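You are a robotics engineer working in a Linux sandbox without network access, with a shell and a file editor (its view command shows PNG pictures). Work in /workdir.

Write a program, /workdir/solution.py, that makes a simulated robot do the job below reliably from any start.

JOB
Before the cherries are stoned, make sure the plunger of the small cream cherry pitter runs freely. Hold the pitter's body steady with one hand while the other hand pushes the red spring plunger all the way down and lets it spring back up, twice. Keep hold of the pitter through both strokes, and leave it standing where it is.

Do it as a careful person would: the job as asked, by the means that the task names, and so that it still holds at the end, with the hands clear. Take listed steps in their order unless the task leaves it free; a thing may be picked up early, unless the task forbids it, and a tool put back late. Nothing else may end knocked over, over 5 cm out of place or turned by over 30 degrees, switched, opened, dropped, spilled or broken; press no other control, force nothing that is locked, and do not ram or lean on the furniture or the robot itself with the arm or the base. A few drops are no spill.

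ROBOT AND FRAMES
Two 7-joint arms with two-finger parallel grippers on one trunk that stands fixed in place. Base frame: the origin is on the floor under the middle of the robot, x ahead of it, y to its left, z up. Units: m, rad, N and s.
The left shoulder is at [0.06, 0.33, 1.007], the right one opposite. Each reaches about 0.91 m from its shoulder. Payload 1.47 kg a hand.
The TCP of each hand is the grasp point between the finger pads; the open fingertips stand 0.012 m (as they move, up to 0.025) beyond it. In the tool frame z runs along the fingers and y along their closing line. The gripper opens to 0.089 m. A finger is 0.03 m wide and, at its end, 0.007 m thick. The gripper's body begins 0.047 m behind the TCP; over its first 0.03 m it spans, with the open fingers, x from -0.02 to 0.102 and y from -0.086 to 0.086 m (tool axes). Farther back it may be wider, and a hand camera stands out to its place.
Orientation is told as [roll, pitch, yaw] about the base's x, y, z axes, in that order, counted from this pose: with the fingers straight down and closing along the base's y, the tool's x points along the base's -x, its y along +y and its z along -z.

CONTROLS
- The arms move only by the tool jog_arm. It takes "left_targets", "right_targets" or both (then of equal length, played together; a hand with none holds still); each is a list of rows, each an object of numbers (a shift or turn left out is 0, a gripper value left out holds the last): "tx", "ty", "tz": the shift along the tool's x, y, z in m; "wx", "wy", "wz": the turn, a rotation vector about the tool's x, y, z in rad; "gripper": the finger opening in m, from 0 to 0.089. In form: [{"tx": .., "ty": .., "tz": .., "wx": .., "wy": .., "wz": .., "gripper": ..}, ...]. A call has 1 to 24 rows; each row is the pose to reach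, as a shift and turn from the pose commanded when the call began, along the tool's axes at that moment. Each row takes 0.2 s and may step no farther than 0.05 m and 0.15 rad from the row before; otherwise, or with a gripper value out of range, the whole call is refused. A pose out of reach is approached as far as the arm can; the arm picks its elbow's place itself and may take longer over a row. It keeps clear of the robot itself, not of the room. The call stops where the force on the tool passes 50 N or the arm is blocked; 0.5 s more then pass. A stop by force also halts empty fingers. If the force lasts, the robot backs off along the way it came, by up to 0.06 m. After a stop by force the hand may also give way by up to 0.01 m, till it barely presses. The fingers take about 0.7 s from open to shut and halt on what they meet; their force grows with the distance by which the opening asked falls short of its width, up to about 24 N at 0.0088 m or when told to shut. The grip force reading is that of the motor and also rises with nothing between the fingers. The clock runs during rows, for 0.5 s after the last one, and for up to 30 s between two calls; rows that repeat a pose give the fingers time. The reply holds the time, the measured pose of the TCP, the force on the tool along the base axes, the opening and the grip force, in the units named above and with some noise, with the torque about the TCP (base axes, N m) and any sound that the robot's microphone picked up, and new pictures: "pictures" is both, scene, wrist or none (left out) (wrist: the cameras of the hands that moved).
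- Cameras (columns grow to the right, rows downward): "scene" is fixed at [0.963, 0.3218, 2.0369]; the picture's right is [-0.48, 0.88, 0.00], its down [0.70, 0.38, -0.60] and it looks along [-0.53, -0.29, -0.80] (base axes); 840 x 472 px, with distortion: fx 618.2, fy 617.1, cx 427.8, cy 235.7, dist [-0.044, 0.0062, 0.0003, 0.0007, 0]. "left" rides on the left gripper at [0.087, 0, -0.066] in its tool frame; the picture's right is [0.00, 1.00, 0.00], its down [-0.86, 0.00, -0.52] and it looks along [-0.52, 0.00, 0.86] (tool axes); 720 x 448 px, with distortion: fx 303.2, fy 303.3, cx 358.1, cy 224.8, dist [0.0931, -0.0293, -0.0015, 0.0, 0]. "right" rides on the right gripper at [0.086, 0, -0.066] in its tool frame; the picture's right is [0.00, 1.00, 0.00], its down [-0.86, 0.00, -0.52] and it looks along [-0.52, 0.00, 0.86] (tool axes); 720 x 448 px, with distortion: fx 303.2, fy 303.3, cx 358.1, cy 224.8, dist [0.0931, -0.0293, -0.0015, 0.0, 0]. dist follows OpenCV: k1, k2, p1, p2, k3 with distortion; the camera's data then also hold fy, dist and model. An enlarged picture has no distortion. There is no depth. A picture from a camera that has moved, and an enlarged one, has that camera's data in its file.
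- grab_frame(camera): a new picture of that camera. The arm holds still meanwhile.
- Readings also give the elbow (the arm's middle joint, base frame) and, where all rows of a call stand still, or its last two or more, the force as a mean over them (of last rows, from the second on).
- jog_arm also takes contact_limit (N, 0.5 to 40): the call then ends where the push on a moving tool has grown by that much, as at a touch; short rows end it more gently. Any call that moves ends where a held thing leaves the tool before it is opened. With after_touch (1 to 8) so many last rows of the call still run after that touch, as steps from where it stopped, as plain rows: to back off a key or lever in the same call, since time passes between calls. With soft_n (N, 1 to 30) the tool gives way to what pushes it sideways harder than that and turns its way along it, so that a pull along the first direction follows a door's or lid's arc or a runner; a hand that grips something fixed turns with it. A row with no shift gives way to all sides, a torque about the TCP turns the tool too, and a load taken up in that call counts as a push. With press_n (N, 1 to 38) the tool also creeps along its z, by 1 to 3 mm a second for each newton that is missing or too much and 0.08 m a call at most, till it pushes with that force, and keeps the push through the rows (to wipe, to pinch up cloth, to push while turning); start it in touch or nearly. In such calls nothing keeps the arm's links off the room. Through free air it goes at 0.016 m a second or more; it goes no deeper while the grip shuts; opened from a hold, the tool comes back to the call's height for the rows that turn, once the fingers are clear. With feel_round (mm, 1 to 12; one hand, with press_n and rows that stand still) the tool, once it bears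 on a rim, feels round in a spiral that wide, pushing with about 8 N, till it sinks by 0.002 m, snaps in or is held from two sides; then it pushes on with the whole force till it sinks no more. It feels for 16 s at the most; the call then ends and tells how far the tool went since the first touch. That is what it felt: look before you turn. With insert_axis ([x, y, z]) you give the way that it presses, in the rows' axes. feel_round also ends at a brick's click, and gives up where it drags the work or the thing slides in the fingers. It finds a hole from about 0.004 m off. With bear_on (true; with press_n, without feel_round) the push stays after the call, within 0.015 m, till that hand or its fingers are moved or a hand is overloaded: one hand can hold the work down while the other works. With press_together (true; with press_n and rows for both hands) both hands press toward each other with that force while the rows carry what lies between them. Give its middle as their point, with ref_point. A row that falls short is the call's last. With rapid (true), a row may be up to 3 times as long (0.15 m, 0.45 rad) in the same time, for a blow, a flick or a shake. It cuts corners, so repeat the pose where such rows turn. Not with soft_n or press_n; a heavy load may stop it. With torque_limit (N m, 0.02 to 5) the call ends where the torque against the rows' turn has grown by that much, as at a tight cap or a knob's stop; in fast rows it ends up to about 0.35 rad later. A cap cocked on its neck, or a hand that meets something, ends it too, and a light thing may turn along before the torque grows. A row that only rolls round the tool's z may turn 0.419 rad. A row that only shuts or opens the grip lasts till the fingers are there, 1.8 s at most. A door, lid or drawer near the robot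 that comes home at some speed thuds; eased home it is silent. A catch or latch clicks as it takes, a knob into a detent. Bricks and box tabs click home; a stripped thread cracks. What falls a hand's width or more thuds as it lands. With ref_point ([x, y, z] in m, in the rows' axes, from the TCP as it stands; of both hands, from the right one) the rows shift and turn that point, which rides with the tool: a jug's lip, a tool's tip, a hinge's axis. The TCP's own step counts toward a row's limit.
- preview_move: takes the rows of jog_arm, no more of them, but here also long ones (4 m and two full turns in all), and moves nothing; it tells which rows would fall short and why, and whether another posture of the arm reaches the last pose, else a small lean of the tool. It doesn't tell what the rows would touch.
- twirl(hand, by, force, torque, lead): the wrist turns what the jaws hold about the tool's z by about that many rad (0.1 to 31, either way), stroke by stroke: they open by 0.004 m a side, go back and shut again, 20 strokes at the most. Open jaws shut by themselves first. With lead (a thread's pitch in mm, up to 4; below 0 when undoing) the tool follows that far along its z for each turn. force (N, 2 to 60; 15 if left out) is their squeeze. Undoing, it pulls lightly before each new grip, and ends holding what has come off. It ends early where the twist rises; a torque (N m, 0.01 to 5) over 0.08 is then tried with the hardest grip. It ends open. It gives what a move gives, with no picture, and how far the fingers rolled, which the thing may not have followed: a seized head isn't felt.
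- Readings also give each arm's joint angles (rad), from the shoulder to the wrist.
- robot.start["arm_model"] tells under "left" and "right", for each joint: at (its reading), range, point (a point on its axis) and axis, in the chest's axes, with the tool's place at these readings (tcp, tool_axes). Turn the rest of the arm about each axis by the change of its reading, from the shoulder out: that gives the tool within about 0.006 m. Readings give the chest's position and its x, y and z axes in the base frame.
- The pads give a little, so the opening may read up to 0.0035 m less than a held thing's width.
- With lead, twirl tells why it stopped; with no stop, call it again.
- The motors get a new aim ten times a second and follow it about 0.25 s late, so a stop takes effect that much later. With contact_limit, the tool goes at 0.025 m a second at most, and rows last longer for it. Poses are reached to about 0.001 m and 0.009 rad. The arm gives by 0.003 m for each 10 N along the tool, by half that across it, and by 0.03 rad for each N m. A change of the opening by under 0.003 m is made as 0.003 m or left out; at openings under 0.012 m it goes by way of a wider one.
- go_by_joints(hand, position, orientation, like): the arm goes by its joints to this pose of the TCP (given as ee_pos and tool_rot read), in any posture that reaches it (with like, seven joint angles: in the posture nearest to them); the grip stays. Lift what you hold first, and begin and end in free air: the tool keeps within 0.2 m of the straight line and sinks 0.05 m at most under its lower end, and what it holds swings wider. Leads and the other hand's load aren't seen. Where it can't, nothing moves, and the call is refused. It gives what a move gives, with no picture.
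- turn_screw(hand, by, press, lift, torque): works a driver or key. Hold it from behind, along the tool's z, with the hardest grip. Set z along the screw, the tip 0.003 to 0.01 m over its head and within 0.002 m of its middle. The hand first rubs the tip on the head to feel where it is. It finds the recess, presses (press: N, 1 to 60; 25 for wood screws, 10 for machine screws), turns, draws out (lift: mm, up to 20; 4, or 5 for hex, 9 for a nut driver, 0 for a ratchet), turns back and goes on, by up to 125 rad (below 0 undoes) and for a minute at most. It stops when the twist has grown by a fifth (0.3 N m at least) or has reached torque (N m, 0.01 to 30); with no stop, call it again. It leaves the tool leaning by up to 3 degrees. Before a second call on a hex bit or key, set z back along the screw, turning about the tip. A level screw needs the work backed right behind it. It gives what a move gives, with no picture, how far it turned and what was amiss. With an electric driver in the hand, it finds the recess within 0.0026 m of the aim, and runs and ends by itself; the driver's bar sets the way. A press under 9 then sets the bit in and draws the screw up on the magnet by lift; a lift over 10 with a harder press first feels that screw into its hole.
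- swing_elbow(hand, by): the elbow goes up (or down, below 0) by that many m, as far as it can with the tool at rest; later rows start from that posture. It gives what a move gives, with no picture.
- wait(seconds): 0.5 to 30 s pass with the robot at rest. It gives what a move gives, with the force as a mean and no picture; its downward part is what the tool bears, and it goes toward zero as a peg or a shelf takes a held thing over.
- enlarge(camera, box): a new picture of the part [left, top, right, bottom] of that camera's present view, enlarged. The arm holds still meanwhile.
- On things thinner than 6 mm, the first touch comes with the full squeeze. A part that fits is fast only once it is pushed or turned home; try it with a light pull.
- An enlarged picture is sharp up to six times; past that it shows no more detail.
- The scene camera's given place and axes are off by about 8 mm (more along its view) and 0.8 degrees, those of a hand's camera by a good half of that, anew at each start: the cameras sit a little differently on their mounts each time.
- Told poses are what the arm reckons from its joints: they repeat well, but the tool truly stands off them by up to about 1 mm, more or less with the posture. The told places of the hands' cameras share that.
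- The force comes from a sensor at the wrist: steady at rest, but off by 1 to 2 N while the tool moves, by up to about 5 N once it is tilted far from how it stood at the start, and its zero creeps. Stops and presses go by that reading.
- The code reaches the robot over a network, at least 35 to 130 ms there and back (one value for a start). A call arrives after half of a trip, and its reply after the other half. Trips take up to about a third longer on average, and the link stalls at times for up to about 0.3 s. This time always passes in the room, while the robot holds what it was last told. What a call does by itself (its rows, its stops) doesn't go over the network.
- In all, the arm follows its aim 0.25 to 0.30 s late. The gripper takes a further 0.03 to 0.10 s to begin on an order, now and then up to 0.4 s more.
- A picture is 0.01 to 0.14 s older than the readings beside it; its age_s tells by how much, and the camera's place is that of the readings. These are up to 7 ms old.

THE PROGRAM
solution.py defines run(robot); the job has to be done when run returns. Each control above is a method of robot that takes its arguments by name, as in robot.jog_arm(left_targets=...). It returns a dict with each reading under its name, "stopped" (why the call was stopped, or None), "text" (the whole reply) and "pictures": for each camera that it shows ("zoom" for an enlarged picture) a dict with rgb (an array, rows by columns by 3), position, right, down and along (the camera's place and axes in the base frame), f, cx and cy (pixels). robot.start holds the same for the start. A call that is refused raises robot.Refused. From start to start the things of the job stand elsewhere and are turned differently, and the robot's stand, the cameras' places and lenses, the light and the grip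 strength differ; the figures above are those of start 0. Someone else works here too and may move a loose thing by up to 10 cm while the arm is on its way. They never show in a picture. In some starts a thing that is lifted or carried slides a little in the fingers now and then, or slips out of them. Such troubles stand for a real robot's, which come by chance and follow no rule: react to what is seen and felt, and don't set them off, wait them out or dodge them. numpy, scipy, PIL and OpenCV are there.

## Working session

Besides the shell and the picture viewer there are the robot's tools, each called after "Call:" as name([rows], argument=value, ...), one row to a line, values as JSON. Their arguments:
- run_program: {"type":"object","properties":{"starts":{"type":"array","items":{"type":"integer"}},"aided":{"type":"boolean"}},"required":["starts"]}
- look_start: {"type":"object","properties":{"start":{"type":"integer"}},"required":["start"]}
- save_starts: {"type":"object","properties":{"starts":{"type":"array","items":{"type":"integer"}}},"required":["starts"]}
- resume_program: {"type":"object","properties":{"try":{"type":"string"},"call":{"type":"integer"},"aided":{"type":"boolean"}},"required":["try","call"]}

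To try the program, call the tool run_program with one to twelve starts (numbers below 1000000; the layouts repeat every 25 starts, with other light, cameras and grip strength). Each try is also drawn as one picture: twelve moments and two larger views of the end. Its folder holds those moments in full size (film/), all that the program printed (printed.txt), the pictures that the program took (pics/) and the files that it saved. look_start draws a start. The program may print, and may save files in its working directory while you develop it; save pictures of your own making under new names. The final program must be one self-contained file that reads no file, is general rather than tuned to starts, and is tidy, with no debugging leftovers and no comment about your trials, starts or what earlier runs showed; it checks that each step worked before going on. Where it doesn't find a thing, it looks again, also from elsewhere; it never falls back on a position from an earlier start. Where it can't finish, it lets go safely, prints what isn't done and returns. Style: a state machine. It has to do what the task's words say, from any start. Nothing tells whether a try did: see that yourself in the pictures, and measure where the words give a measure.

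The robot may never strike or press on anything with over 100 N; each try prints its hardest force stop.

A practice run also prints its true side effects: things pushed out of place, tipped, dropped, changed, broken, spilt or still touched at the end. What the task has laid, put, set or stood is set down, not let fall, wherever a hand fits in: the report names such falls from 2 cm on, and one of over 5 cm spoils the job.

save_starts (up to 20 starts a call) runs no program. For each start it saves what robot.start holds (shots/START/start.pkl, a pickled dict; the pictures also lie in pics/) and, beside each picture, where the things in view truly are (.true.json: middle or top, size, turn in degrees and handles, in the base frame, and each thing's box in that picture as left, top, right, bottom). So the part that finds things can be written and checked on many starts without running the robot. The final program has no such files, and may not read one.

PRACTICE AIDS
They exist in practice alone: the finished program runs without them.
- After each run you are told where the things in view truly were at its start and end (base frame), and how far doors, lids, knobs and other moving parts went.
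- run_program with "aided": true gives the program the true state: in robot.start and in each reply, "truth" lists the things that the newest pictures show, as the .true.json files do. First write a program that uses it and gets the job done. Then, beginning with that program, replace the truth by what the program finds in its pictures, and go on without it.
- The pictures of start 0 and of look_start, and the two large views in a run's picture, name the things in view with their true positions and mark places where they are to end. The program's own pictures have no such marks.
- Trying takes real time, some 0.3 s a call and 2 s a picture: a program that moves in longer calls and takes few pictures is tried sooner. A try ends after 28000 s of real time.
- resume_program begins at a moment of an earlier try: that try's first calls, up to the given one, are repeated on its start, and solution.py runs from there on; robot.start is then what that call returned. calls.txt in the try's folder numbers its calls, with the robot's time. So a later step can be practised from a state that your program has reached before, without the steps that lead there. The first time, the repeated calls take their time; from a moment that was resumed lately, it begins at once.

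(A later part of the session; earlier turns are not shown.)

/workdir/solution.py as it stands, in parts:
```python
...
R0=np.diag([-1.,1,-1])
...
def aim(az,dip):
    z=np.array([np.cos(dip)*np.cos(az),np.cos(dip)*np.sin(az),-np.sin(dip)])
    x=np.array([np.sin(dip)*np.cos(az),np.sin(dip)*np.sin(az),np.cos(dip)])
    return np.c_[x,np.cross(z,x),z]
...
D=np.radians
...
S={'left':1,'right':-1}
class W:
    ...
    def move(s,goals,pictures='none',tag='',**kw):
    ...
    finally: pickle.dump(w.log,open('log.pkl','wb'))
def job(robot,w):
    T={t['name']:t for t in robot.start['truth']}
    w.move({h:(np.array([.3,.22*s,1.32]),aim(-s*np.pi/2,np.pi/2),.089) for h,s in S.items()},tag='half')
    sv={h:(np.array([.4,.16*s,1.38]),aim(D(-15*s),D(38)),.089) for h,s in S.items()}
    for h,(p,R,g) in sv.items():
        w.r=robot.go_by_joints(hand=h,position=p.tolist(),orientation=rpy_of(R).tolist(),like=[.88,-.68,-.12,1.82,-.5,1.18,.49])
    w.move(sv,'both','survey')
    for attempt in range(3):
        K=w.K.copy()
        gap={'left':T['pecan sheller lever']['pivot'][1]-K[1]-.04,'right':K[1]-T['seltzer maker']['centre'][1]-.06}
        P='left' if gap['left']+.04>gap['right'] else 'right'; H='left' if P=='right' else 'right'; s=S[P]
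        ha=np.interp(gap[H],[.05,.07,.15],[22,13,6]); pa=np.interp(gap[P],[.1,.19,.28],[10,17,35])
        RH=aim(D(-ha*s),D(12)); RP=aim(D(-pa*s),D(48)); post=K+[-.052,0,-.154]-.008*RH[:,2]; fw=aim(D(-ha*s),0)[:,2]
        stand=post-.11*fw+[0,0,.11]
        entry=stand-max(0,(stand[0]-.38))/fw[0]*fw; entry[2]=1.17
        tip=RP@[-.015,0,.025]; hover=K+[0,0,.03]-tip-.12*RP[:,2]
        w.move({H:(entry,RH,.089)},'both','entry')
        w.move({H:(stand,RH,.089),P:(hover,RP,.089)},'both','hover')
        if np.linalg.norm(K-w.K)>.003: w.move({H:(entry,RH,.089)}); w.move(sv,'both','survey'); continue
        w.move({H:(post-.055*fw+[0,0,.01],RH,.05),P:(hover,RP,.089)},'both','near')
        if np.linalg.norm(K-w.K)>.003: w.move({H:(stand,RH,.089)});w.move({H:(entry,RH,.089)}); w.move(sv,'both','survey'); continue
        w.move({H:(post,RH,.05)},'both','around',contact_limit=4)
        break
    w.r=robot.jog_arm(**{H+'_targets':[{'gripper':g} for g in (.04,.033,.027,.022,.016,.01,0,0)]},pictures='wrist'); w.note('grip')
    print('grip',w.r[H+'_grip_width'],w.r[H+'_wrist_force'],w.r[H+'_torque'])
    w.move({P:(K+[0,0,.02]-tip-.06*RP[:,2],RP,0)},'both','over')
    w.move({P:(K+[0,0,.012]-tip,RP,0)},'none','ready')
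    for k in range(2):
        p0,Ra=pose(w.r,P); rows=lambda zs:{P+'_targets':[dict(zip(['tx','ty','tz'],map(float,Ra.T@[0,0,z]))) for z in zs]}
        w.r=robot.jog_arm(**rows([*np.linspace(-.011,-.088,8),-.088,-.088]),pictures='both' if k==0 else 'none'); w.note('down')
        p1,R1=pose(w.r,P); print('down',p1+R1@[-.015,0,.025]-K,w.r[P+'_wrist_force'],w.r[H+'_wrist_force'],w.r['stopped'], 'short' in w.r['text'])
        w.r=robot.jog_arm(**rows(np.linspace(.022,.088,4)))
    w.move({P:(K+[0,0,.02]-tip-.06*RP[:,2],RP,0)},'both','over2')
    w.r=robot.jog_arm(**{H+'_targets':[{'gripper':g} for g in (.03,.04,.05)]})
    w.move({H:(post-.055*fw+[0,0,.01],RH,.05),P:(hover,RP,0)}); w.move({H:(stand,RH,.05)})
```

View /workdir/runs/008_start2/film.png

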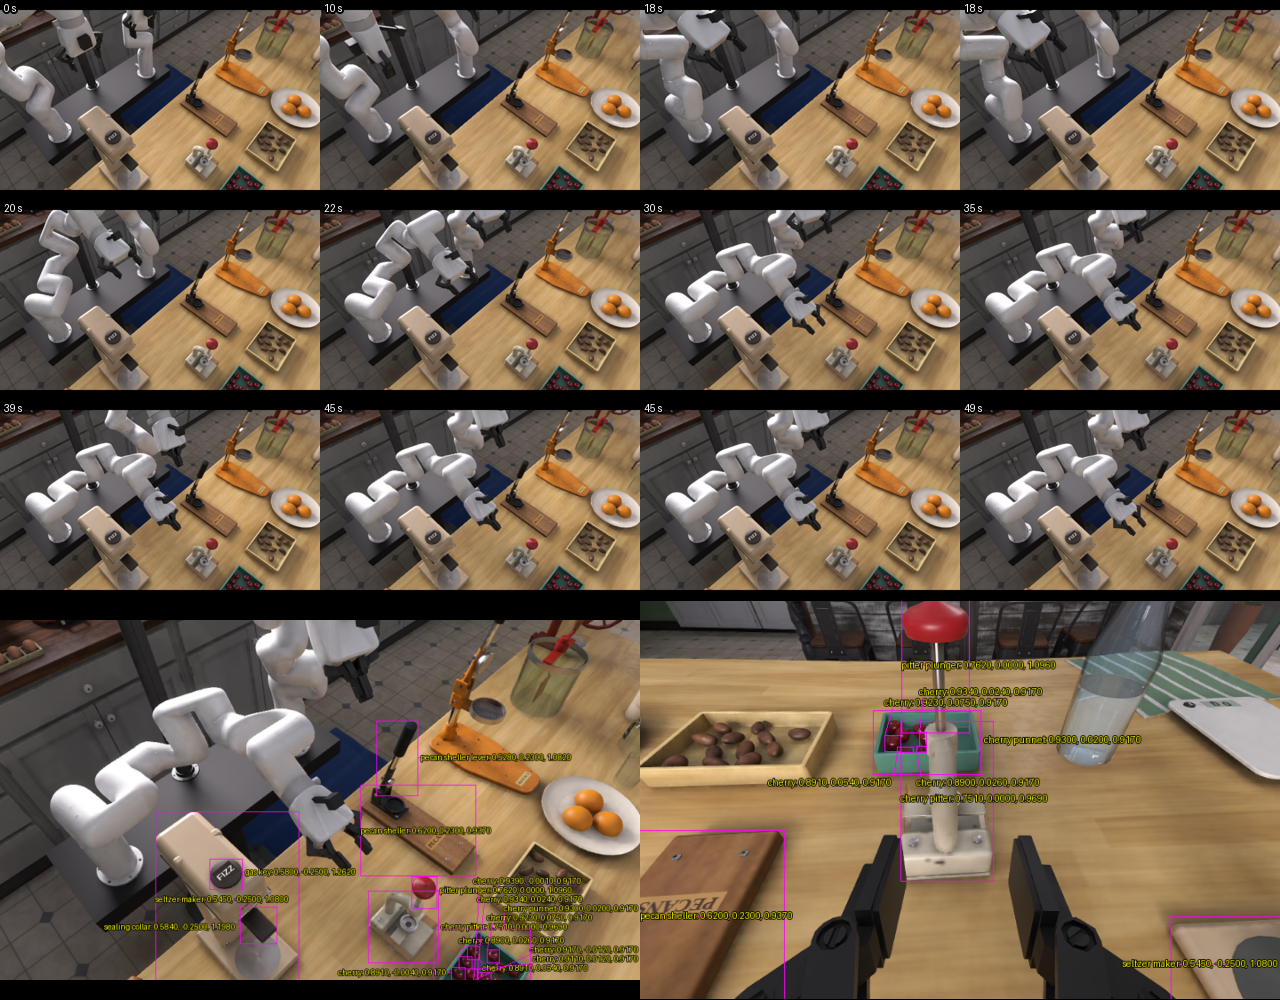

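```bash
cd /workdir; python3 - <<'E'
import pickle
from common import *
for n in ('2','19'):
  L=pickle.load(open('runs/008_start%s/log.pkl'%n,'rb'))
  for t,r in L[2:3]:
    print(t,[(r[h+'_joint angles'],r[h+'_ee_pos'],r[h+'_tool_rot']) for h in ('left','right')]); print(r['text'][-400:])
E
```

```text
survey [([-1.335, -0.368, 0.988, 0.883, -2.456, -1.532, 2.958], [0.4, 0.1608, 1.38], [0.004, 0.898, 2.887]), ([-1.309, -0.361, 0.984, 0.892, -2.473, -1.52, 2.955], [0.4004, -0.1599, 1.3798], [0.005, 0.902, -2.869])]
grip_width: 0.0887
right_grip_force: 0.0
right_joint angles: [-1.309, -0.361, 0.984, 0.892, -2.473, -1.52, 2.955]
right_elbow: [0.0821, -0.2449, 1.2909]
left joints allow a turn about the tool's z of: [6.283, -0.175]
right joints allow a turn about the tool's z of: [0.175, -6.283]
chest position: [0.0001, 0.0001, 1.0071]
chest axes: [[1.0, 0.0, -0.0001], [0.0, 1.0, -0.0001], [0.0001, 0.0001, 1.0]]
survey [([-1.299, -0.368, 0.967, 0.902, -2.468, -1.517, 2.955], [0.4, 0.1602, 1.38], [-0.002, 0.906, 2.878]), ([-1.318, -0.367, 0.991, 0.887, -2.475, -1.522, 2.962], [0.4001, -0.159, 1.3798], [0.009, 0.903, -2.873])]
right_grip_width: 0.0887
right_grip_force: 0.1
right_joint angles: [-1.318, -0.367, 0.991, 0.887, -2.475, -1.522, 2.962]
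right_elbow: [0.083, -0.2431, 1.2911]
left joints allow a turn about the tool's z of: [6.283, -0.175]
right joints allow a turn about the tool's z of: [0.175, -6.283]
chest position: [-0.0002, 0.0001, 1.0071]
chest axes: [[1.0, 0.0, 0.0001], [0.0, 1.0, 0.0], [-0.0001, 0.0, 1.0]]
```

```bash
cd /workdir; cp solution.py aided1.py; python3 - <<'E'
s=open('aided1.py').read()
s=s[:s.index('def job(')]
s+='''
def job(robot,w):
    def show(t): print(t,w.r['time'],[(np.round(w.r[h+'_joint angles'],2).tolist(),np.round(w.r[h+'_elbow'],2).tolist()) for h in S])
    w.move({h:(np.array([.3,.2*s,1.32]),R0,.089) for h,s in S.items()}); show('apart')
    w.r=robot.jog_arm(**{h+'_targets':[{'wz':-s*np.pi*k/9} for k in range(1,10)] for h,s in S.items()}); show('rolled')
    sv={h:(np.array([.4,.16*s,1.38]),aim(D(-15*s),D(38)),.089) for h,s in S.items()}
    w.move(sv); show('survey')
    w.r=robot.swing_elbow(hand='left',by=0.1); show('swing'); print(w.r['text'][-300:])
    w.move({'right':(np.array([.38,-.06,1.17]),aim(D(-13),D(12)),.089)}); show('entry')
    w.r=robot.swing_elbow(hand='right',by=0.2); show('swing'); print(w.r['text'][-300:])
    w.move({'right':(np.array([.42,-.07,1.08]),aim(D(-13),D(12)),.089)}); show('stand')
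'''
open('solution.py','w').write(s)
E
```

```text
(no output)
```

Call:
run_program(starts=[20], aided=true)

```text
start 20: the program ran to its end; ended at 12 s after 7 calls; force stops 0; side effects: none; picture: runs/009_start20/film.png
truly, at the start (base frame, m): cherry pitter middle [0.589, -0.116, 0.969], turned 90.0 degrees; pitter plunger middle [0.6, -0.116, 1.096], slid to -0.0 (shut 0.0, open 0.066); gas key middle [0.58, -0.25, 1.262], slid to -0.0 (shut 0.0, open 0.002); seltzer maker middle [0.545, -0.25, 1.08], turned 90.0 degrees; sealing collar middle [0.584, -0.25, 1.198], slid to 0.0006 (shut 0.0, open 0.037); pecan sheller lever middle [0.528, 0.23, 1.082], turned to 80.0 degrees (shut 0.0, open 80.0); ice crusher crank middle [0.57, -0.467, 1.129], turned to -0.0 degrees (shut 0.0, open 360.0)
truly, at the end (base frame, m): cherry pitter middle [0.589, -0.116, 0.969], turned 90.0 degrees; pitter plunger middle [0.6, -0.116, 1.096], slid to -0.0 (shut 0.0, open 0.066); seltzer maker middle [0.545, -0.25, 1.08], turned 90.0 degrees; sealing collar middle [0.584, -0.25, 1.198], slid to 0.0006 (shut 0.0, open 0.037); gas key middle [0.58, -0.25, 1.262], slid to -0.0 (shut 0.0, open 0.002); pecan sheller lever middle [0.528, 0.23, 1.082], turned to 80.0 degrees (shut 0.0, open 80.0); pecan sheller middle [0.62, 0.23, 0.937], turned 90.0 degrees; ice crusher crank middle [0.57, -0.467, 1.129], turned to -0.0 degrees (shut 0.0, open 360.0)
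truly, parts that move: pitter plunger slides from 0 (shut) to 66 (open) mm: -0 at the start, -0 to -0 on the way, -0 at the end; gas key slides from 0 (shut) to 2 (open) mm: -0 at the start, -0 to -0 on the way, -0 at the end; sealing collar slides from 0 (shut) to 37 (open) mm: 0.6 at the start, 0.6 to 0.6 on the way, 0.6 at the end; pecan sheller lever turns from 0 (shut) to 80 (open) degrees: 80 at the start, 80 to 80 on the way, 80 at the end; ice crusher crank turns from 0 (shut) to 360 (open) degrees: -0 at the start, -0 to -0 on the way, -0 at the end
apart 1.4 [([0.58, -0.3, -0.05, 1.24, -0.02, 2.2, -2.62], [0.03, 0.35, 1.3]), ([1.37, -0.37, -0.5, 1.23, -0.22, 2.23, -2.37], [0.07, -0.4, 1.3])]
rolled 3.8 [([0.0, -0.32, 0.3, 1.23, 0.12, 2.21, 0.36], [0.02, 0.32, 1.3]), ([0.67, -0.29, -0.1, 1.23, -0.04, 2.2, 0.55], [0.04, -0.36, 1.3])]
survey 6.2 [([0.09, -0.71, 0.23, 1.84, 0.1, 1.08, 0.07], [-0.09, 0.33, 1.26]), ([0.74, -0.68, -0.06, 1.83, -0.4, 1.14, 0.42], [-0.04, -0.43, 1.27])]
swing 7.3 [([0.31, -0.69, 0.13, 1.84, -0.08, 1.08, 0.2], [-0.08, 0.37, 1.27]), ([0.74, -0.68, -0.06, 1.83, -0.4, 1.14, 0.42], [-0.04, -0.43, 1.27])]
 0.0, 0.3]
right_torque: [-0.01, 0.02, 0.0]
right_grip_width: 0.0889
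right_grip_force: 0.1
right_joint angles: [0.74, -0.677, -0.058, 1.834, -0.396, 1.14, 0.419]
right_elbow: [-0.0431, -0.4279, 1.2679]
chest position: [0.0, -0.0, 1.007]
chest axes: [[1.0, 0.0, 0.0], [0.0, 1.0, 0.0], [0.0, 0.0, 1.0]]
entry 9.2 [([0.31, -0.69, 0.13, 1.85, -0.08, 1.08, 0.2], [-0.08, 0.37, 1.27]), ([0.16, -0.78, 0.79, 2.44, -0.95, 0.86, 1.69], [-0.12, -0.32, 1.24])]
swing 10.7 [([0.31, -0.69, 0.13, 1.85, -0.08, 1.08, 0.2], [-0.08, 0.37, 1.27]), ([0.86, -0.5, 0.33, 2.4, -1.29, 1.26, 1.87], [-0.02, -0.39, 1.29])]
ht_grip_force: 0.0
right_joint angles: [0.855, -0.501, 0.326, 2.398, -1.288, 1.262, 1.871]
right_elbow: [-0.0161, -0.3921, 1.288]
right hand out of reach, approached as far as the arm can: row 1
chest position: [0.0, -0.0, 1.007]
chest axes: [[1.0, 0.0001, 0.0], [-0.0001, 1.0, 0.0], [0.0, 0.0, 1.0]]
stand 11.9 [([0.31, -0.69, 0.13, 1.85, -0.08, 1.08, 0.2], [-0.08, 0.37, 1.27]), ([0.8, -0.36, 0.29, 2.52, -1.46, 1.18, 2.13], [0.01, -0.36, 1.3])]
```

```bash
cd /workdir; python3 - <<'E'
s=open('aided1.py').read()
a=s.index("    for h,(p,R,g) in sv.items():"); b=s.index("    for attempt in range(3)")
s=s[:a]+'''    w.move(sv)
    for h in S: w.r=robot.swing_elbow(hand=h,by=0.1)
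    w.move(sv,'both','survey')
'''+s[b:]
s=s.replace("w.move({H:(entry,RH,.089)},'both','entry')","w.move({H:(entry,RH,.089)},'both','entry'); w.r=robot.swing_elbow(hand=H,by=0.2)")
s=s.replace("'short' in w.r['text']","'out of reach' in w.r['text']")
open('aided1.py','w').write(s); open('solution.py','w').write(s)
E
```

```text
(no output)
```

Call:
run_program(starts=[2,19,20,0], aided=true)

```text
start 2: the program ran to its end; ended at 40 s after 21 calls; force stops 0; side effects: none; picture: runs/010_start2/film.png
truly, at the start (base frame, m): cherry pitter middle [0.751, 0.0, 0.969], turned 90.0 degrees; pitter plunger middle [0.762, 0.0, 1.096], slid to -0.0 (shut 0.0, open 0.066); gas key middle [0.58, -0.25, 1.262], slid to -0.0 (shut 0.0, open 0.002); seltzer maker middle [0.545, -0.25, 1.08], turned 90.0 degrees; pecan sheller lever middle [0.528, 0.23, 1.082], turned to 80.0 degrees (shut 0.0, open 80.0); sealing collar middle [0.584, -0.25, 1.198], slid to 0.0006 (shut 0.0, open 0.037)
truly, at the end (base frame, m): cherry pitter middle [0.751, -0.001, 0.969], turned 90.0 degrees; pitter plunger middle [0.762, -0.001, 1.096], slid to -0.0 (shut 0.0, open 0.066); pecan sheller lever middle [0.528, 0.23, 1.082], turned to 80.0 degrees (shut 0.0, open 80.0); seltzer maker middle [0.545, -0.25, 1.08], turned 90.0 degrees; pecan sheller middle [0.62, 0.23, 0.937], turned 90.0 degrees; sealing collar middle [0.584, -0.25, 1.198], slid to 0.0006 (shut 0.0, open 0.037); gas key middle [0.58, -0.25, 1.262], slid to -0.0 (shut 0.0, open 0.002); cherry middle [0.89, 0.026, 0.917], turned -65.0 degrees; cherry middle [0.891, -0.004, 0.917], turned 60.0 degrees; cherry middle [0.891, 0.054, 0.917], turned 75.0 degrees; cherry middle [0.911,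 0.012, 0.917], turned 64.0 degrees; cherry middle [0.917, -0.012, 0.917], turned 113.0 degrees; cherry middle [0.923, 0.075, 0.917], turned -165.0 degrees; cherry punnet middle [0.93, 0.02, 0.917], turned -90.0 degrees; cherry middle [0.934, 0.024, 0.917], turned 82.0 degrees; cherry middle [0.939, -0.001, 0.917], turned -177.0 degrees
truly, parts that move: pitter plunger slides from 0 (shut) to 66 (open) mm: -0 at the start, -0 to 66 on the way, -0 at the end; gas key slides from 0 (shut) to 2 (open) mm: -0 at the start, -0 to -0 on the way, -0 at the end; pecan sheller lever turns from 0 (shut) to 80 (open) degrees: 80 at the start, 80 to 80 on the way, 80 at the end; sealing collar slides from 0 (shut) to 37 (open) mm: 0.6 at the start, 0.6 to 0.6 on the way, 0.6 at the end; ice crusher crank turns from 0 (shut) to 360 (open) degrees: -0 at the start, -0 to -0 on the way, -0 at the end; citrus press lever turns from 0 (shut) to 80 (open) degrees: 80 at the start, 80 to 80 on the way, 80 at the end
hover right err [ 0.0002 -0.0006 -0.0003] q [ 0.4  0.2  0.4  2.  -1.8  1.   2.1] el [ 0.14 -0.28  1.29] None
hover left err [-0.0004 -0.0002 -0.0003] q [ 0.3  0.4  0.3  1.  -0.3  1.1  0.3] el [0.2  0.27 1.26] None
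around right err [ 0.0004 -0.0006 -0.0001] q [ 0.4  0.6  0.3  1.7 -2.1  0.9  2.3] el [ 0.24 -0.24  1.23] None
grip 0.0217 [-0.1, -0.5, 2.3] [0.14, 0.05, 0.07]
down [ 0.0002 -0.0004 -0.0665] [0.9, 0.0, 8.5] [-0.5, -1.0, 2.9] None False
down [-0.0002  0.0002 -0.0663] [0.1, 0.4, 8.6] [0.8, -0.2, 2.2] None False

start 19: the program ran to its end; ended at 40 s after 21 calls; force stops 0; side effects: none; picture: runs/010_start19/film.png
truly, at the start (base frame, m): cherry pitter middle [0.689, 0.122, 0.969], turned 90.0 degrees; pitter plunger middle [0.7, 0.122, 1.096], slid to -0.0 (shut 0.0, open 0.066); pecan sheller lever middle [0.628, 0.23, 1.082], turned to 80.0 degrees (shut 0.0, open 80.0); seltzer maker middle [0.645, -0.25, 1.08], turned 90.0 degrees; gas key middle [0.68, -0.25, 1.262], slid to -0.0 (shut 0.0, open 0.002)
truly, at the end (base frame, m): cherry pitter middle [0.689, 0.122, 0.969], turned 90.0 degrees; pitter plunger middle [0.7, 0.122, 1.096], slid to -0.0 (shut 0.0, open 0.066); pecan sheller lever middle [0.628, 0.23, 1.082], turned to 80.0 degrees (shut 0.0, open 80.0); pecan sheller middle [0.72, 0.23, 0.937], turned 90.0 degrees; gas key middle [0.68, -0.25, 1.262], slid to -0.0 (shut 0.0, open 0.002); seltzer maker middle [0.645, -0.25, 1.08], turned 90.0 degrees
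truly, parts that move: pitter plunger slides from 0 (shut) to 66 (open) mm: -0 at the start, -0 to 66 on the way, -0 at the end; pecan sheller lever turns from 0 (shut) to 80 (open) degrees: 80 at the start, 80 to 80 on the way, 80 at the end; gas key slides from 0 (shut) to 2 (open) mm: -0 at the start, -0 to -0 on the way, -0 at the end; sealing collar slides from 0 (shut) to 37 (open) mm: 0.6 at the start, 0.6 to 0.6 on the way, 0.6 at the end
hover left err [-0.0011  0.0011 -0.0014] q [ 0.8 -0.2  0.   2.4 -1.7  1.   2.2] el [0.06 0.33 1.3 ] None
hover right err [ 0.0007 -0.0002  0.0011] q [ 0.3  0.4  0.5  1.  -0.3  1.   0.1] el [ 0.2  -0.26  1.26] None
around left err [0.0004 0.0006 0.0004] q [ 0.6  0.2 -0.1  2.2 -2.   0.9  2.5] el [0.16 0.26 1.28] None
grip 0.0215 [-0.2, 0.1, 2.6] [-0.22, 0.14, 0.0]
down [-0.0001  0.0001 -0.0671] [-1.3, -1.5, 8.9] [0.0, 0.8, 2.9] None False
down [ 0.0001 -0.     -0.0672] [0.9, 0.2, 7.4] [0.1, 0.5, 3.4] None False

start 20: the program ran to its end; ended at 40 s after 21 calls; force stops 0; side effects: none; picture: runs/010_start20/film.png
truly, at the start (base frame, m): cherry pitter middle [0.589, -0.116, 0.969], turned 90.0 degrees; pitter plunger middle [0.6, -0.116, 1.096], slid to -0.0 (shut 0.0, open 0.066); gas key middle [0.58, -0.25, 1.262], slid to -0.0 (shut 0.0, open 0.002); seltzer maker middle [0.545, -0.25, 1.08], turned 90.0 degrees; sealing collar middle [0.584, -0.25, 1.198], slid to 0.0006 (shut 0.0, open 0.037); pecan sheller lever middle [0.528, 0.23, 1.082], turned to 80.0 degrees (shut 0.0, open 80.0); ice crusher crank middle [0.57, -0.467, 1.129], turned to -0.0 degrees (shut 0.0, open 360.0)
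truly, at the end (base frame, m): cherry pitter middle [0.589, -0.117, 0.969], turned 90.0 degrees; pitter plunger middle [0.6, -0.117, 1.096], slid to -0.0 (shut 0.0, open 0.066); seltzer maker middle [0.545, -0.25, 1.08], turned 90.0 degrees; gas key middle [0.58, -0.25, 1.262], slid to -0.0 (shut 0.0, open 0.002); sealing collar middle [0.584, -0.25, 1.198], slid to 0.0006 (shut 0.0, open 0.037); pecan sheller lever middle [0.528, 0.23, 1.082], turned to 80.0 degrees (shut 0.0, open 80.0); pecan sheller middle [0.62, 0.23, 0.937], turned 90.0 degrees; ice crusher crank middle [0.57, -0.467, 1.129], turned to -0.0 degrees (shut 0.0, open 360.0)
truly, parts that move: pitter plunger slides from 0 (shut) to 66 (open) mm: -0 at the start, -0 to 66 on the way, -0 at the end; gas key slides from 0 (shut) to 2 (open) mm: -0 at the start, -0 to -0 on the way, -0 at the end; sealing collar slides from 0 (shut) to 37 (open) mm: 0.6 at the start, 0.6 to 0.6 on the way, 0.6 at the end; pecan sheller lever turns from 0 (shut) to 80 (open) degrees: 80 at the start, 80 to 80 on the way, 80 at the end; ice crusher crank turns from 0 (shut) to 360 (open) degrees: -0 at the start, -0 to -0 on the way, -0 at the end
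hover right err [-0.0002  0.0001 -0.0001] q [ 0.7 -0.4  0.3  2.6 -1.5  1.1  2.1] el [-0.01 -0.36  1.3 ] None
hover left err [0.0005 0.0007 0.0013] q [ 0.2  0.   0.5  1.5 -0.1  0.9  0.2] el [0.11 0.29 1.3 ] None
around right err [ 0.0002  0.0002 -0.0001] q [ 0.5  0.   0.2  2.4 -1.9  1.   2.5] el [ 0.1  -0.29  1.3 ] None
grip 0.0217 [-0.9, -0.6, 0.5] [0.08, -0.17, 0.04]
down [ 0.0008  0.0003 -0.0667] [-1.0, 1.4, 9.2] [0.3, -1.2, 0.3] None False
down [ 0.0005  0.0002 -0.0669] [-2.6, 1.8, 9.3] [1.1, -0.3, 0.3] None False

start 0: the program ran to its end; ended at 37 s after 21 calls; force stops 0; side effects: none; picture: runs/010_start0/film.png
truly, at the start (base frame, m): cherry pitter middle [0.541, 0.0, 0.969], turned 90.0 degrees; pitter plunger middle [0.552, 0.0, 1.096], slid to -0.0 (shut 0.0, open 0.066); seltzer maker middle [0.595, -0.25, 1.08], turned 90.0 degrees; gas key middle [0.63, -0.25, 1.262], slid to -0.0 (shut 0.0, open 0.002); pecan sheller lever middle [0.578, 0.23, 1.082], turned to 80.0 degrees (shut 0.0, open 80.0); sealing collar middle [0.634, -0.25, 1.198], slid to 0.0006 (shut 0.0, open 0.037)
truly, at the end (base frame, m): cherry pitter middle [0.541, 0.0, 0.969], turned 90.0 degrees; pitter plunger middle [0.552, 0.0, 1.096], slid to -0.0 (shut 0.0, open 0.066); pecan sheller lever middle [0.578, 0.23, 1.082], turned to 80.0 degrees (shut 0.0, open 80.0); gas key middle [0.63, -0.25, 1.262], slid to -0.0 (shut 0.0, open 0.002); seltzer maker middle [0.595, -0.25, 1.08], turned 90.0 degrees; sealing collar middle [0.634, -0.25, 1.198], slid to 0.0006 (shut 0.0, open 0.037); pecan sheller middle [0.67, 0.23, 0.937], turned 90.0 degrees
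truly, parts that move: pitter plunger slides from 0 (shut) to 66 (open) mm: -0 at the start, -0 to 66 on the way, -0 at the end; gas key slides from 0 (shut) to 2 (open) mm: -0 at the start, -0 to -0 on the way, -0 at the end; pecan sheller lever turns from 0 (shut) to 80 (open) degrees: 80 at the start, 80 to 80 on the way, 80 at the end; sealing collar slides from 0 (shut) to 37 (open) mm: 0.6 at the start, 0.6 to 0.6 on the way, 0.6 at the end; citrus press lever turns from 0 (shut) to 80 (open) degrees: 80 at the start, 80 to 80 on the way, 80 at the end; ice crusher crank turns from 0 (shut) to 360 (open) degrees: -0 at the start, -0 to -0 on the way, -0 at the end
hover right err [-0.0007  0.0004  0.    ] q [ 0.6 -0.3  0.7  2.4 -1.4  1.2  2.1] el [ 0.01 -0.32  1.3 ] None
hover left err [0.0001 0.0006 0.0003] q [ 0.2 -0.3  0.4  1.8 -0.1  1.   0.4] el [0.01 0.32 1.3 ] None
around right err [ 0.0001 -0.0006  0.0001] q [ 0.4  0.1  0.6  2.3 -1.8  1.2  2.4] el [ 0.12 -0.27  1.29] None
grip 0.0217 [2.0, 0.2, 0.5] [0.01, 0.08, -0.07]
down [ 0.0005  0.0003 -0.0672] [-2.4, 2.0, 11.8] [1.3, -0.4, -0.1] None False
down [-0.0002  0.0005 -0.0673] [-2.3, 2.2, 10.9] [1.6, -0.3, -0.1] None False
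```

Call:
run_program(starts=[4,7,8,10,11,15,18,21], aided=true)

```text
start 4: the program ran to its end; ended at 41 s after 21 calls; force stops 0; side effects: none; picture: runs/011_start4/film.png
truly, at the start (base frame, m): cherry pitter middle [0.639, 0.158, 0.969], turned 90.0 degrees; pitter plunger middle [0.65, 0.158, 1.096], slid to -0.0 (shut 0.0, open 0.066); pecan sheller lever middle [0.578, 0.28, 1.082], turned to 80.0 degrees (shut 0.0, open 80.0); seltzer maker middle [0.595, -0.2, 1.08], turned 90.0 degrees; gas key middle [0.63, -0.2, 1.262], slid to -0.0 (shut 0.0, open 0.002); sealing collar middle [0.634, -0.2, 1.198], slid to 0.0006 (shut 0.0, open 0.037)
truly, at the end (base frame, m): cherry pitter middle [0.639, 0.158, 0.969], turned 90.0 degrees; pitter plunger middle [0.65, 0.158, 1.096], slid to -0.0 (shut 0.0, open 0.066); pecan sheller lever middle [0.578, 0.28, 1.082], turned to 80.0 degrees (shut 0.0, open 80.0); pecan sheller middle [0.67, 0.28, 0.937], turned 90.0 degrees; gas key middle [0.63, -0.2, 1.262], slid to -0.0 (shut 0.0, open 0.002); seltzer maker middle [0.595, -0.2, 1.08], turned 90.0 degrees
truly, parts that move: pitter plunger slides from 0 (shut) to 66 (open) mm: -0 at the start, -0 to 66 on the way, -0 at the end; pecan sheller lever turns from 0 (shut) to 80 (open) degrees: 80 at the start, 80 to 80 on the way, 80 at the end; gas key slides from 0 (shut) to 2 (open) mm: -0 at the start, -0 to -0 on the way, -0 at the end; sealing collar slides from 0 (shut) to 37 (open) mm: 0.6 at the start, 0.6 to 0.6 on the way, 0.6 at the end; ice crusher crank turns from 0 (shut) to 360 (open) degrees: -0 at the start, -0 to -0 on the way, -0 at the end
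hover left err [-0.0008  0.0002 -0.0008] q [ 0.8 -0.4  0.   2.6 -1.7  1.   2.1] el [0.01 0.38 1.3 ] None
hover right err [-0.0003 -0.0014  0.0008] q [ 0.3  0.3  0.6  1.1 -0.4  1.   0.3] el [ 0.18 -0.26  1.27] None
around left err [ 0.0003 -0.0001 -0.0001] q [ 0.6  0.1 -0.1  2.4 -2.1  0.9  2.6] el [0.12 0.29 1.3 ] None
grip 0.0216 [1.2, 0.5, 1.1] [-0.14, 0.17, 0.07]
down [-0.0004 -0.0004 -0.0672] [-0.3, -0.9, 8.5] [1.5, 0.6, 0.3] None False
down [-0.0007  0.0003 -0.0671] [-1.2, -0.5, 9.1] [1.8, 0.5, 0.2] None False

start 7: the program ran to its end; ended at 42 s after 21 calls; force stops 0; side effects: none; picture: runs/011_start7/film.png
truly, at the start (base frame, m): cherry pitter middle [0.689, -0.049, 0.969], turned 90.0 degrees; pitter plunger middle [0.7, -0.049, 1.096], slid to -0.0 (shut 0.0, open 0.066); seltzer maker middle [0.645, -0.2, 1.08], turned 90.0 degrees; gas key middle [0.68, -0.2, 1.262], slid to -0.0 (shut 0.0, open 0.002); sealing collar middle [0.684, -0.2, 1.198], slid to 0.0006 (shut 0.0, open 0.037); pecan sheller lever middle [0.628, 0.28, 1.082], turned to 80.0 degrees (shut 0.0, open 80.0)
truly, at the end (base frame, m): cherry pitter middle [0.689, -0.05, 0.969], turned 90.0 degrees; pitter plunger middle [0.7, -0.05, 1.096], slid to -0.0 (shut 0.0, open 0.066); seltzer maker middle [0.645, -0.2, 1.08], turned 90.0 degrees; gas key middle [0.68, -0.2, 1.262], slid to -0.0 (shut 0.0, open 0.002); sealing collar middle [0.684, -0.2, 1.198], slid to 0.0006 (shut 0.0, open 0.037); pecan sheller lever middle [0.628, 0.28, 1.082], turned to 80.0 degrees (shut 0.0, open 80.0); pecan sheller middle [0.72, 0.28, 0.937], turned 90.0 degrees; ice crusher crank middle [0.67, -0.417, 1.129], turned to -0.0 degrees (shut 0.0, open 360.0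)
truly, parts that move: pitter plunger slides from 0 (shut) to 66 (open) mm: -0 at the start, -0 to 66 on the way, -0 at the end; gas key slides from 0 (shut) to 2 (open) mm: -0 at the start, -0 to -0 on the way, -0 at the end; sealing collar slides from 0 (shut) to 37 (open) mm: 0.6 at the start, 0.6 to 0.6 on the way, 0.6 at the end; pecan sheller lever turns from 0 (shut) to 80 (open) degrees: 80 at the start, 80 to 80 on the way, 80 at the end; ice crusher crank turns from 0 (shut) to 360 (open) degrees: -0 at the start, -0 to -0 on the way, -0 at the end
hover right err [-0.0006 -0.0012 -0.0007] q [ 0.5 -0.   0.4  2.2 -1.7  1.   2.1] el [ 0.08 -0.3   1.3 ] None
hover left err [-0.0002  0.0003  0.0018] q [ 0.2  0.2  0.3  1.3 -0.   1.  -0.1] el [0.16 0.29 1.28] None
around right err [ 0.0006  0.0001 -0.0005] q [ 0.4  0.4  0.3  2.  -2.   1.   2.4] el [ 0.19 -0.26  1.26] None
grip 0.0216 [1.1, -1.0, -0.2] [0.29, -0.26, 0.06]
down [ 0.0005  0.0005 -0.0672] [-2.0, 1.7, 8.0] [1.9, -1.1, -0.3] None False
down [ 0.0002  0.0005 -0.0675] [-2.4, 1.5, 8.0] [2.8, -0.7, -0.1] None False

start 8: the program ran to its end; ended at 40 s after 21 calls; force stops 0; side effects: none; picture: runs/011_start8/film.png
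truly, at the start (base frame, m): cherry pitter middle [0.594, 0.0, 0.969], turned 90.0 degrees; pitter plunger middle [0.605, 0.0, 1.096], slid to -0.0 (shut 0.0, open 0.066); seltzer maker middle [0.645, -0.25, 1.08], turned 90.0 degrees; gas key middle [0.68, -0.25, 1.262], slid to -0.0 (shut 0.0, open 0.002); pecan sheller lever middle [0.628, 0.23, 1.082], turned to 80.0 degrees (shut 0.0, open 80.0); sealing collar middle [0.684, -0.25, 1.198], slid to 0.0006 (shut 0.0, open 0.037)
truly, at the end (base frame, m): cherry pitter middle [0.594, 0.0, 0.969], turned 90.0 degrees; pitter plunger middle [0.605, 0.0, 1.096], slid to -0.0 (shut 0.0, open 0.066); pecan sheller lever middle [0.628, 0.23, 1.082], turned to 80.0 degrees (shut 0.0, open 80.0); gas key middle [0.68, -0.25, 1.262], slid to -0.0 (shut 0.0, open 0.002); seltzer maker middle [0.645, -0.25, 1.08], turned 90.0 degrees; sealing collar middle [0.684, -0.25, 1.198], slid to 0.0006 (shut 0.0, open 0.037); pecan sheller middle [0.72, 0.23, 0.937], turned 90.0 degrees
truly, parts that move: pitter plunger slides from 0 (shut) to 66 (open) mm: -0 at the start, -0 to 66 on the way, -0 at the end; gas key slides from 0 (shut) to 2 (open) mm: -0 at the start, -0 to -0 on the way, -0 at the end; pecan sheller lever turns from 0 (shut) to 80 (open) degrees: 80 at the start, 80 to 80 on the way, 80 at the end; sealing collar slides from 0 (shut) to 37 (open) mm: 0.6 at the start, 0.6 to 0.6 on the way, 0.6 at the end
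hover right err [-0.0004 -0.0006 -0.0002] q [ 0.8 -0.2  0.3  2.3 -1.6  1.1  2.2] el [ 0.05 -0.32  1.3 ] None
hover left err [ 0.0009 -0.0005 -0.0001] q [ 0.  -0.2  0.6  1.7 -0.1  0.9  0.4] el [0.04 0.3  1.3 ] None
around right err [-0.      0.0008  0.0002] q [ 0.7  0.2  0.2  2.2 -1.9  1.1  2.4] el [ 0.14 -0.25  1.28] None
grip 0.0216 [-0.3, -0.1, -0.2] [0.12, -0.1, 0.12]
down [ 0.0015  0.     -0.0678] [1.4, 0.1, 11.0] [0.2, -0.7, 0.2] None False
down [ 0.0018  0.0001 -0.0676] [1.5, 0.3, 10.9] [0.4, -0.5, 0.2] None False

start 10: the program ran to its end; ended at 41 s after 21 calls; force stops 0; side effects: none; picture: runs/011_start10/film.png
truly, at the start (base frame, m): cherry pitter middle [0.589, 0.093, 0.969], turned 90.0 degrees; pitter plunger middle [0.6, 0.093, 1.096], slid to -0.0 (shut 0.0, open 0.066); gas key middle [0.58, -0.25, 1.262], slid to -0.0 (shut 0.0, open 0.002); seltzer maker middle [0.545, -0.25, 1.08], turned 90.0 degrees; sealing collar middle [0.584, -0.25, 1.198], slid to 0.0006 (shut 0.0, open 0.037); pecan sheller lever middle [0.528, 0.23, 1.082], turned to 80.0 degrees (shut 0.0, open 80.0)
truly, at the end (base frame, m): cherry pitter middle [0.589, 0.094, 0.969], turned 90.0 degrees; pitter plunger middle [0.6, 0.094, 1.096], slid to -0.0 (shut 0.0, open 0.066); pecan sheller lever middle [0.528, 0.23, 1.082], turned to 80.0 degrees (shut 0.0, open 80.0); pecan sheller middle [0.62, 0.23, 0.937], turned 90.0 degrees; gas key middle [0.58, -0.25, 1.262], slid to -0.0 (shut 0.0, open 0.002); sealing collar middle [0.584, -0.25, 1.198], slid to 0.0006 (shut 0.0, open 0.037); seltzer maker middle [0.545, -0.25, 1.08], turned 90.0 degrees
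truly, parts that move: pitter plunger slides from 0 (shut) to 66 (open) mm: -0 at the start, -0 to 66 on the way, -0 at the end; gas key slides from 0 (shut) to 2 (open) mm: -0 at the start, -0 to -0 on the way, -0 at the end; sealing collar slides from 0 (shut) to 37 (open) mm: 0.6 at the start, 0.6 to 0.6 on the way, 0.6 at the end; pecan sheller lever turns from 0 (shut) to 80 (open) degrees: 80 at the start, 80 to 80 on the way, 80 at the end; ice crusher crank turns from 0 (shut) to 360 (open) degrees: -0 at the start, -0 to -0 on the way, -0 at the end; citrus press lever turns from 0 (shut) to 80 (open) degrees: 80 at the start, 80 to 80 on the way, 80 at the end
hover left err [ 0.0004 -0.0006 -0.0005] q [ 0.7 -0.4  0.3  2.5 -1.5  1.1  2.1] el [0.   0.36 1.3 ] None
hover right err [ 0.     -0.0003 -0.0001] q [ 0.2 -0.   0.5  1.5 -0.   0.9  0.1] el [ 0.09 -0.3   1.3 ] None
around left err [ 0.0004  0.0003 -0.0007] q [ 0.5  0.1  0.2  2.4 -1.9  1.   2.5] el [0.11 0.29 1.3 ] None
grip 0.0217 [0.9, -0.3, 0.4] [-0.07, -0.01, -0.03]
down [ 0.0002 -0.0002 -0.0671] [-2.0, -1.2, 11.1] [2.3, 0.5, 0.0] None False
down [ 0.0005 -0.0003 -0.0668] [-1.6, -1.8, 11.2] [2.7, 0.7, 0.4] None False

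start 11: the program ran to its end; ended at 41 s after 21 calls; force stops 0; side effects: none; picture: runs/011_start11/film.png
truly, at the start (base frame, m): cherry pitter middle [0.639, -0.061, 0.969], turned 90.0 degrees; pitter plunger middle [0.65, -0.061, 1.096], slid to -0.0 (shut 0.0, open 0.066); seltzer maker middle [0.595, -0.2, 1.08], turned 90.0 degrees; gas key middle [0.63, -0.2, 1.262], slid to -0.0 (shut 0.0, open 0.002); sealing collar middle [0.634, -0.2, 1.198], slid to 0.0006 (shut 0.0, open 0.037); pecan sheller lever middle [0.578, 0.28, 1.082], turned to 80.0 degrees (shut 0.0, open 80.0)
truly, at the end (base frame, m): cherry pitter middle [0.64, -0.062, 0.969], turned 90.0 degrees; pitter plunger middle [0.65, -0.062, 1.096], slid to -0.0 (shut 0.0, open 0.066); seltzer maker middle [0.595, -0.2, 1.08], turned 90.0 degrees; gas key middle [0.63, -0.2, 1.262], slid to -0.0 (shut 0.0, open 0.002); sealing collar middle [0.634, -0.2, 1.198], slid to 0.0006 (shut 0.0, open 0.037); pecan sheller lever middle [0.578, 0.28, 1.082], turned to 80.0 degrees (shut 0.0, open 80.0); pecan sheller middle [0.67, 0.28, 0.937], turned 90.0 degrees; ice crusher crank middle [0.62, -0.417, 1.129], turned to -0.0 degrees (shut 0.0, open 360.0)
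truly, parts that move: pitter plunger slides from 0 (shut) to 66 (open) mm: -0 at the start, -0 to 66 on the way, -0 at the end; gas key slides from 0 (shut) to 2 (open) mm: -0 at the start, -0 to -0 on the way, -0 at the end; sealing collar slides from 0 (shut) to 37 (open) mm: 0.6 at the start, 0.6 to 0.6 on the way, 0.6 at the end; pecan sheller lever turns from 0 (shut) to 80 (open) degrees: 80 at the start, 80 to 80 on the way, 80 at the end; ice crusher crank turns from 0 (shut) to 360 (open) degrees: -0 at the start, -0 to -0 on the way, -0 at the end
hover right err [ 0.0005 -0.      0.    ] q [ 0.7 -0.2  0.3  2.3 -1.6  1.1  2.2] el [ 0.05 -0.32  1.3 ] None
hover left err [-0.0007 -0.0008  0.0017] q [ 0.3  0.   0.3  1.4  0.   0.9 -0. ] el [0.12 0.3  1.3 ] None
around right err [ 0.0001 -0.0003 -0.0006] q [ 0.6  0.2  0.2  2.2 -1.9  1.   2.4] el [ 0.15 -0.26  1.28] None
grip 0.0217 [0.6, -1.0, -1.2] [0.16, -0.37, 0.11]
down [-0.0003 -0.0005 -0.0663] [-2.1, 0.9, 10.2] [0.6, -1.9, -0.9] None False
down [-0.0005 -0.0008 -0.0661] [-1.6, 0.0, 10.7] [2.0, -1.6, -0.9] None False

start 15: the program ran to its end; ended at 41 s after 21 calls; force stops 0; side effects: none; picture: runs/011_start15/film.png
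truly, at the start (base frame, m): cherry pitter middle [0.639, -0.16, 0.969], turned 90.0 degrees; pitter plunger middle [0.65, -0.16, 1.096], slid to -0.0 (shut 0.0, open 0.066); seltzer maker middle [0.595, -0.3, 1.08], turned 90.0 degrees; gas key middle [0.63, -0.3, 1.262], slid to -0.0 (shut 0.0, open 0.002); sealing collar middle [0.634, -0.3, 1.198], slid to 0.0006 (shut 0.0, open 0.037); pecan sheller lever middle [0.578, 0.18, 1.082], turned to 80.0 degrees (shut 0.0, open 80.0)
truly, at the end (base frame, m): cherry pitter middle [0.639, -0.16, 0.969], turned 90.0 degrees; pitter plunger middle [0.65, -0.16, 1.096], slid to -0.0 (shut 0.0, open 0.066); seltzer maker middle [0.595, -0.3, 1.08], turned 90.0 degrees; gas key middle [0.63, -0.3, 1.262], slid to -0.0 (shut 0.0, open 0.002); sealing collar middle [0.634, -0.3, 1.198], slid to 0.0006 (shut 0.0, open 0.037); pecan sheller lever middle [0.578, 0.18, 1.082], turned to 80.0 degrees (shut 0.0, open 80.0); pecan sheller middle [0.67, 0.18, 0.937], turned 90.0 degrees; ice crusher crank middle [0.62, -0.517, 1.129], turned to -0.0 degrees (shut 0.0, open 360.0)
truly, parts that move: pitter plunger slides from 0 (shut) to 66 (open) mm: -0 at the start, -0 to 66 on the way, -0 at the end; gas key slides from 0 (shut) to 2 (open) mm: -0 at the start, -0 to -0 on the way, -0 at the end; sealing collar slides from 0 (shut) to 37 (open) mm: 0.6 at the start, 0.6 to 0.6 on the way, 0.6 at the end; pecan sheller lever turns from 0 (shut) to 80 (open) degrees: 80 at the start, 80 to 80 on the way, 80 at the end; citrus press lever turns from 0 (shut) to 80 (open) degrees: 80 at the start, 80 to 80 on the way, 80 at the end; ice crusher crank turns from 0 (shut) to 360 (open) degrees: -0 at the start, -0 to -0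 on the way, -0 at the end
hover right err [-0.0009  0.0003  0.    ] q [ 0.7 -0.4  0.1  2.6 -1.7  0.9  2.1] el [ 0.   -0.37  1.3 ] None
hover left err [0.0015 0.0007 0.0019] q [ 0.4  0.3  0.4  1.1 -0.3  1.   0.2] el [0.18 0.25 1.27] None
around right err [-0.0002 -0.0009  0.    ] q [ 0.6  0.1 -0.   2.4 -2.1  0.9  2.6] el [ 0.12 -0.3   1.3 ] None
grip 0.0216 [2.5, 2.5, -1.0] [-0.09, -0.15, -0.55]
down [-0.0003  0.0002 -0.0664] [-2.4, 0.9, 9.0] [2.9, 2.5, -1.7] None False
down [-0.0001 -0.     -0.0665] [-2.3, 1.4, 9.0] [3.2, 2.6, -1.9] None False

start 18: the program ran to its end; ended at 41 s after 21 calls; force stops 0; side effects: none; picture: runs/011_start18/film.png
truly, at the start (base frame, m): cherry pitter middle [0.639, 0.071, 0.969], turned 90.0 degrees; pitter plunger middle [0.65, 0.071, 1.096], slid to -0.0 (shut 0.0, open 0.066); pecan sheller lever middle [0.578, 0.18, 1.082], turned to 80.0 degrees (shut 0.0, open 80.0); seltzer maker middle [0.595, -0.3, 1.08], turned 90.0 degrees; gas key middle [0.63, -0.3, 1.262], slid to -0.0 (shut 0.0, open 0.002); sealing collar middle [0.634, -0.3, 1.198], slid to 0.0006 (shut 0.0, open 0.037)
truly, at the end (base frame, m): cherry pitter middle [0.639, 0.072, 0.969], turned 90.0 degrees; pitter plunger middle [0.65, 0.072, 1.096], slid to -0.0 (shut 0.0, open 0.066); pecan sheller lever middle [0.578, 0.18, 1.082], turned to 80.0 degrees (shut 0.0, open 80.0); pecan sheller middle [0.67, 0.18, 0.937], turned 90.0 degrees; gas key middle [0.63, -0.3, 1.262], slid to -0.0 (shut 0.0, open 0.002); sealing collar middle [0.634, -0.3, 1.198], slid to 0.0006 (shut 0.0, open 0.037); seltzer maker middle [0.595, -0.3, 1.08], turned 90.0 degrees
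truly, parts that move: pitter plunger slides from 0 (shut) to 66 (open) mm: -0 at the start, -0 to 66 on the way, -0 at the end; pecan sheller lever turns from 0 (shut) to 80 (open) degrees: 80 at the start, 80 to 80 on the way, 80 at the end; gas key slides from 0 (shut) to 2 (open) mm: -0 at the start, -0 to -0 on the way, -0 at the end; sealing collar slides from 0 (shut) to 37 (open) mm: 0.6 at the start, 0.6 to 0.6 on the way, 0.6 at the end; citrus press lever turns from 0 (shut) to 80 (open) degrees: 80 at the start, 80 to 80 on the way, 80 at the end
hover left err [-0.      0.     -0.0013] q [ 0.8 -0.2  0.2  2.3 -1.6  1.1  2.1] el [0.06 0.32 1.3 ] None
hover right err [ 0.001  -0.0008  0.0018] q [ 0.3  0.1  0.3  1.4 -0.   0.9 -0. ] el [ 0.12 -0.29  1.3 ] None
around left err [-0.0001 -0.0001 -0.0001] q [ 0.6  0.2  0.1  2.2 -1.9  1.   2.4] el [0.15 0.26 1.28] None
grip 0.0216 [1.0, 0.5, 0.7] [-0.06, 0.03, 0.07]
down [ 0.0001  0.0003 -0.0675] [-1.2, -1.0, 8.4] [0.5, 0.5, -0.3] None False
down [ 0.0002  0.0003 -0.0674] [-1.2, -0.5, 8.6] [0.3, -0.1, -0.3] None False

start 21: the program ran to its end; ended at 40 s after 21 calls; force stops 0; side effects: none; picture: runs/011_start21/film.png
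truly, at the start (base frame, m): cherry pitter middle [0.601, -0.05, 0.969], turned 90.0 degrees; pitter plunger middle [0.612, -0.05, 1.096], slid to -0.0 (shut 0.0, open 0.066); pecan sheller lever middle [0.628, 0.18, 1.082], turned to 80.0 degrees (shut 0.0, open 80.0); seltzer maker middle [0.645, -0.3, 1.08], turned 90.0 degrees; gas key middle [0.68, -0.3, 1.262], slid to -0.0 (shut 0.0, open 0.002); sealing collar middle [0.684, -0.3, 1.198], slid to 0.0006 (shut 0.0, open 0.037)
truly, at the end (base frame, m): cherry pitter middle [0.601, -0.051, 0.969], turned 90.0 degrees; pitter plunger middle [0.612, -0.051, 1.096], slid to -0.0 (shut 0.0, open 0.066); pecan sheller lever middle [0.628, 0.18, 1.082], turned to 80.0 degrees (shut 0.0, open 80.0); gas key middle [0.68, -0.3, 1.262], slid to -0.0 (shut 0.0, open 0.002); seltzer maker middle [0.645, -0.3, 1.08], turned 90.0 degrees; sealing collar middle [0.684, -0.3, 1.198], slid to 0.0006 (shut 0.0, open 0.037); pecan sheller middle [0.72, 0.18, 0.937], turned 90.0 degrees
truly, parts that move: pitter plunger slides from 0 (shut) to 66 (open) mm: -0 at the start, -0 to 66 on the way, -0 at the end; pecan sheller lever turns from 0 (shut) to 80 (open) degrees: 80 at the start, 80 to 80 on the way, 80 at the end; gas key slides from 0 (shut) to 2 (open) mm: -0 at the start, -0 to -0 on the way, -0 at the end; sealing collar slides from 0 (shut) to 37 (open) mm: 0.6 at the start, 0.6 to 0.6 on the way, 0.6 at the end; citrus press lever turns from 0 (shut) to 80 (open) degrees: 80 at the start, 80 to 80 on the way, 80 at the end
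hover right err [ 0.0001 -0.0002  0.    ] q [ 0.6 -0.3  0.4  2.5 -1.6  1.   2.2] el [ 0.01 -0.34  1.3 ] None
hover left err [-0.0002 -0.0007 -0.0009] q [-0.  -0.1  0.8  1.5 -0.3  1.   0.5] el [0.09 0.29 1.3 ] None
around right err [-0.0001 -0.0007 -0.0004] q [ 0.4  0.1  0.4  2.3 -2.   1.   2.5] el [ 0.13 -0.28  1.29] None
grip 0.0216 [0.7, 0.0, 0.8] [0.0, 0.11, -0.08]
down [ 0.0002 -0.0004 -0.0673] [-1.8, 2.4, 11.5] [1.7, 0.7, -0.2] None False
down [-0.0002  0.     -0.0672] [-1.1, 1.8, 10.2] [0.9, -0.2, -0.4] None False
```

```bash
cd /workdir; python3 - <<'E'
import pickle,cv2,numpy as np
L=pickle.load(open('runs/010_start19/log.pkl','rb'))
print([(t,list(r['pictures'])) for t,r in L])
d={t:r for t,r in L}
ims=[d['survey']['pictures']['left']['rgb'],d['survey']['pictures']['right']['rgb'],d['hover']['pictures']['left']['rgb'],d['hover']['pictures']['right']['rgb'],d['near']['pictures']['left']['rgb'],d['over']['pictures']['right']['rgb']]
cv2.imwrite('view/a.png',np.vstack([np.hstack(ims[i:i+2]) for i in (0,2,4)])[...,::-1])
E
```

```text
[('start', ['scene', 'right', 'left']), ('s', ['scene', 'right', 'left']), ('survey', ['scene', 'right', 'left']), ('entry', ['scene', 'left']), ('hover', ['scene', 'right', 'left']), ('near', ['scene', 'right', 'left']), ('around', ['scene', 'left']), ('grip', ['left']), ('over', ['scene', 'right']), ('down', ['scene', 'right']), ('over2', ['scene', 'right'])]
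```

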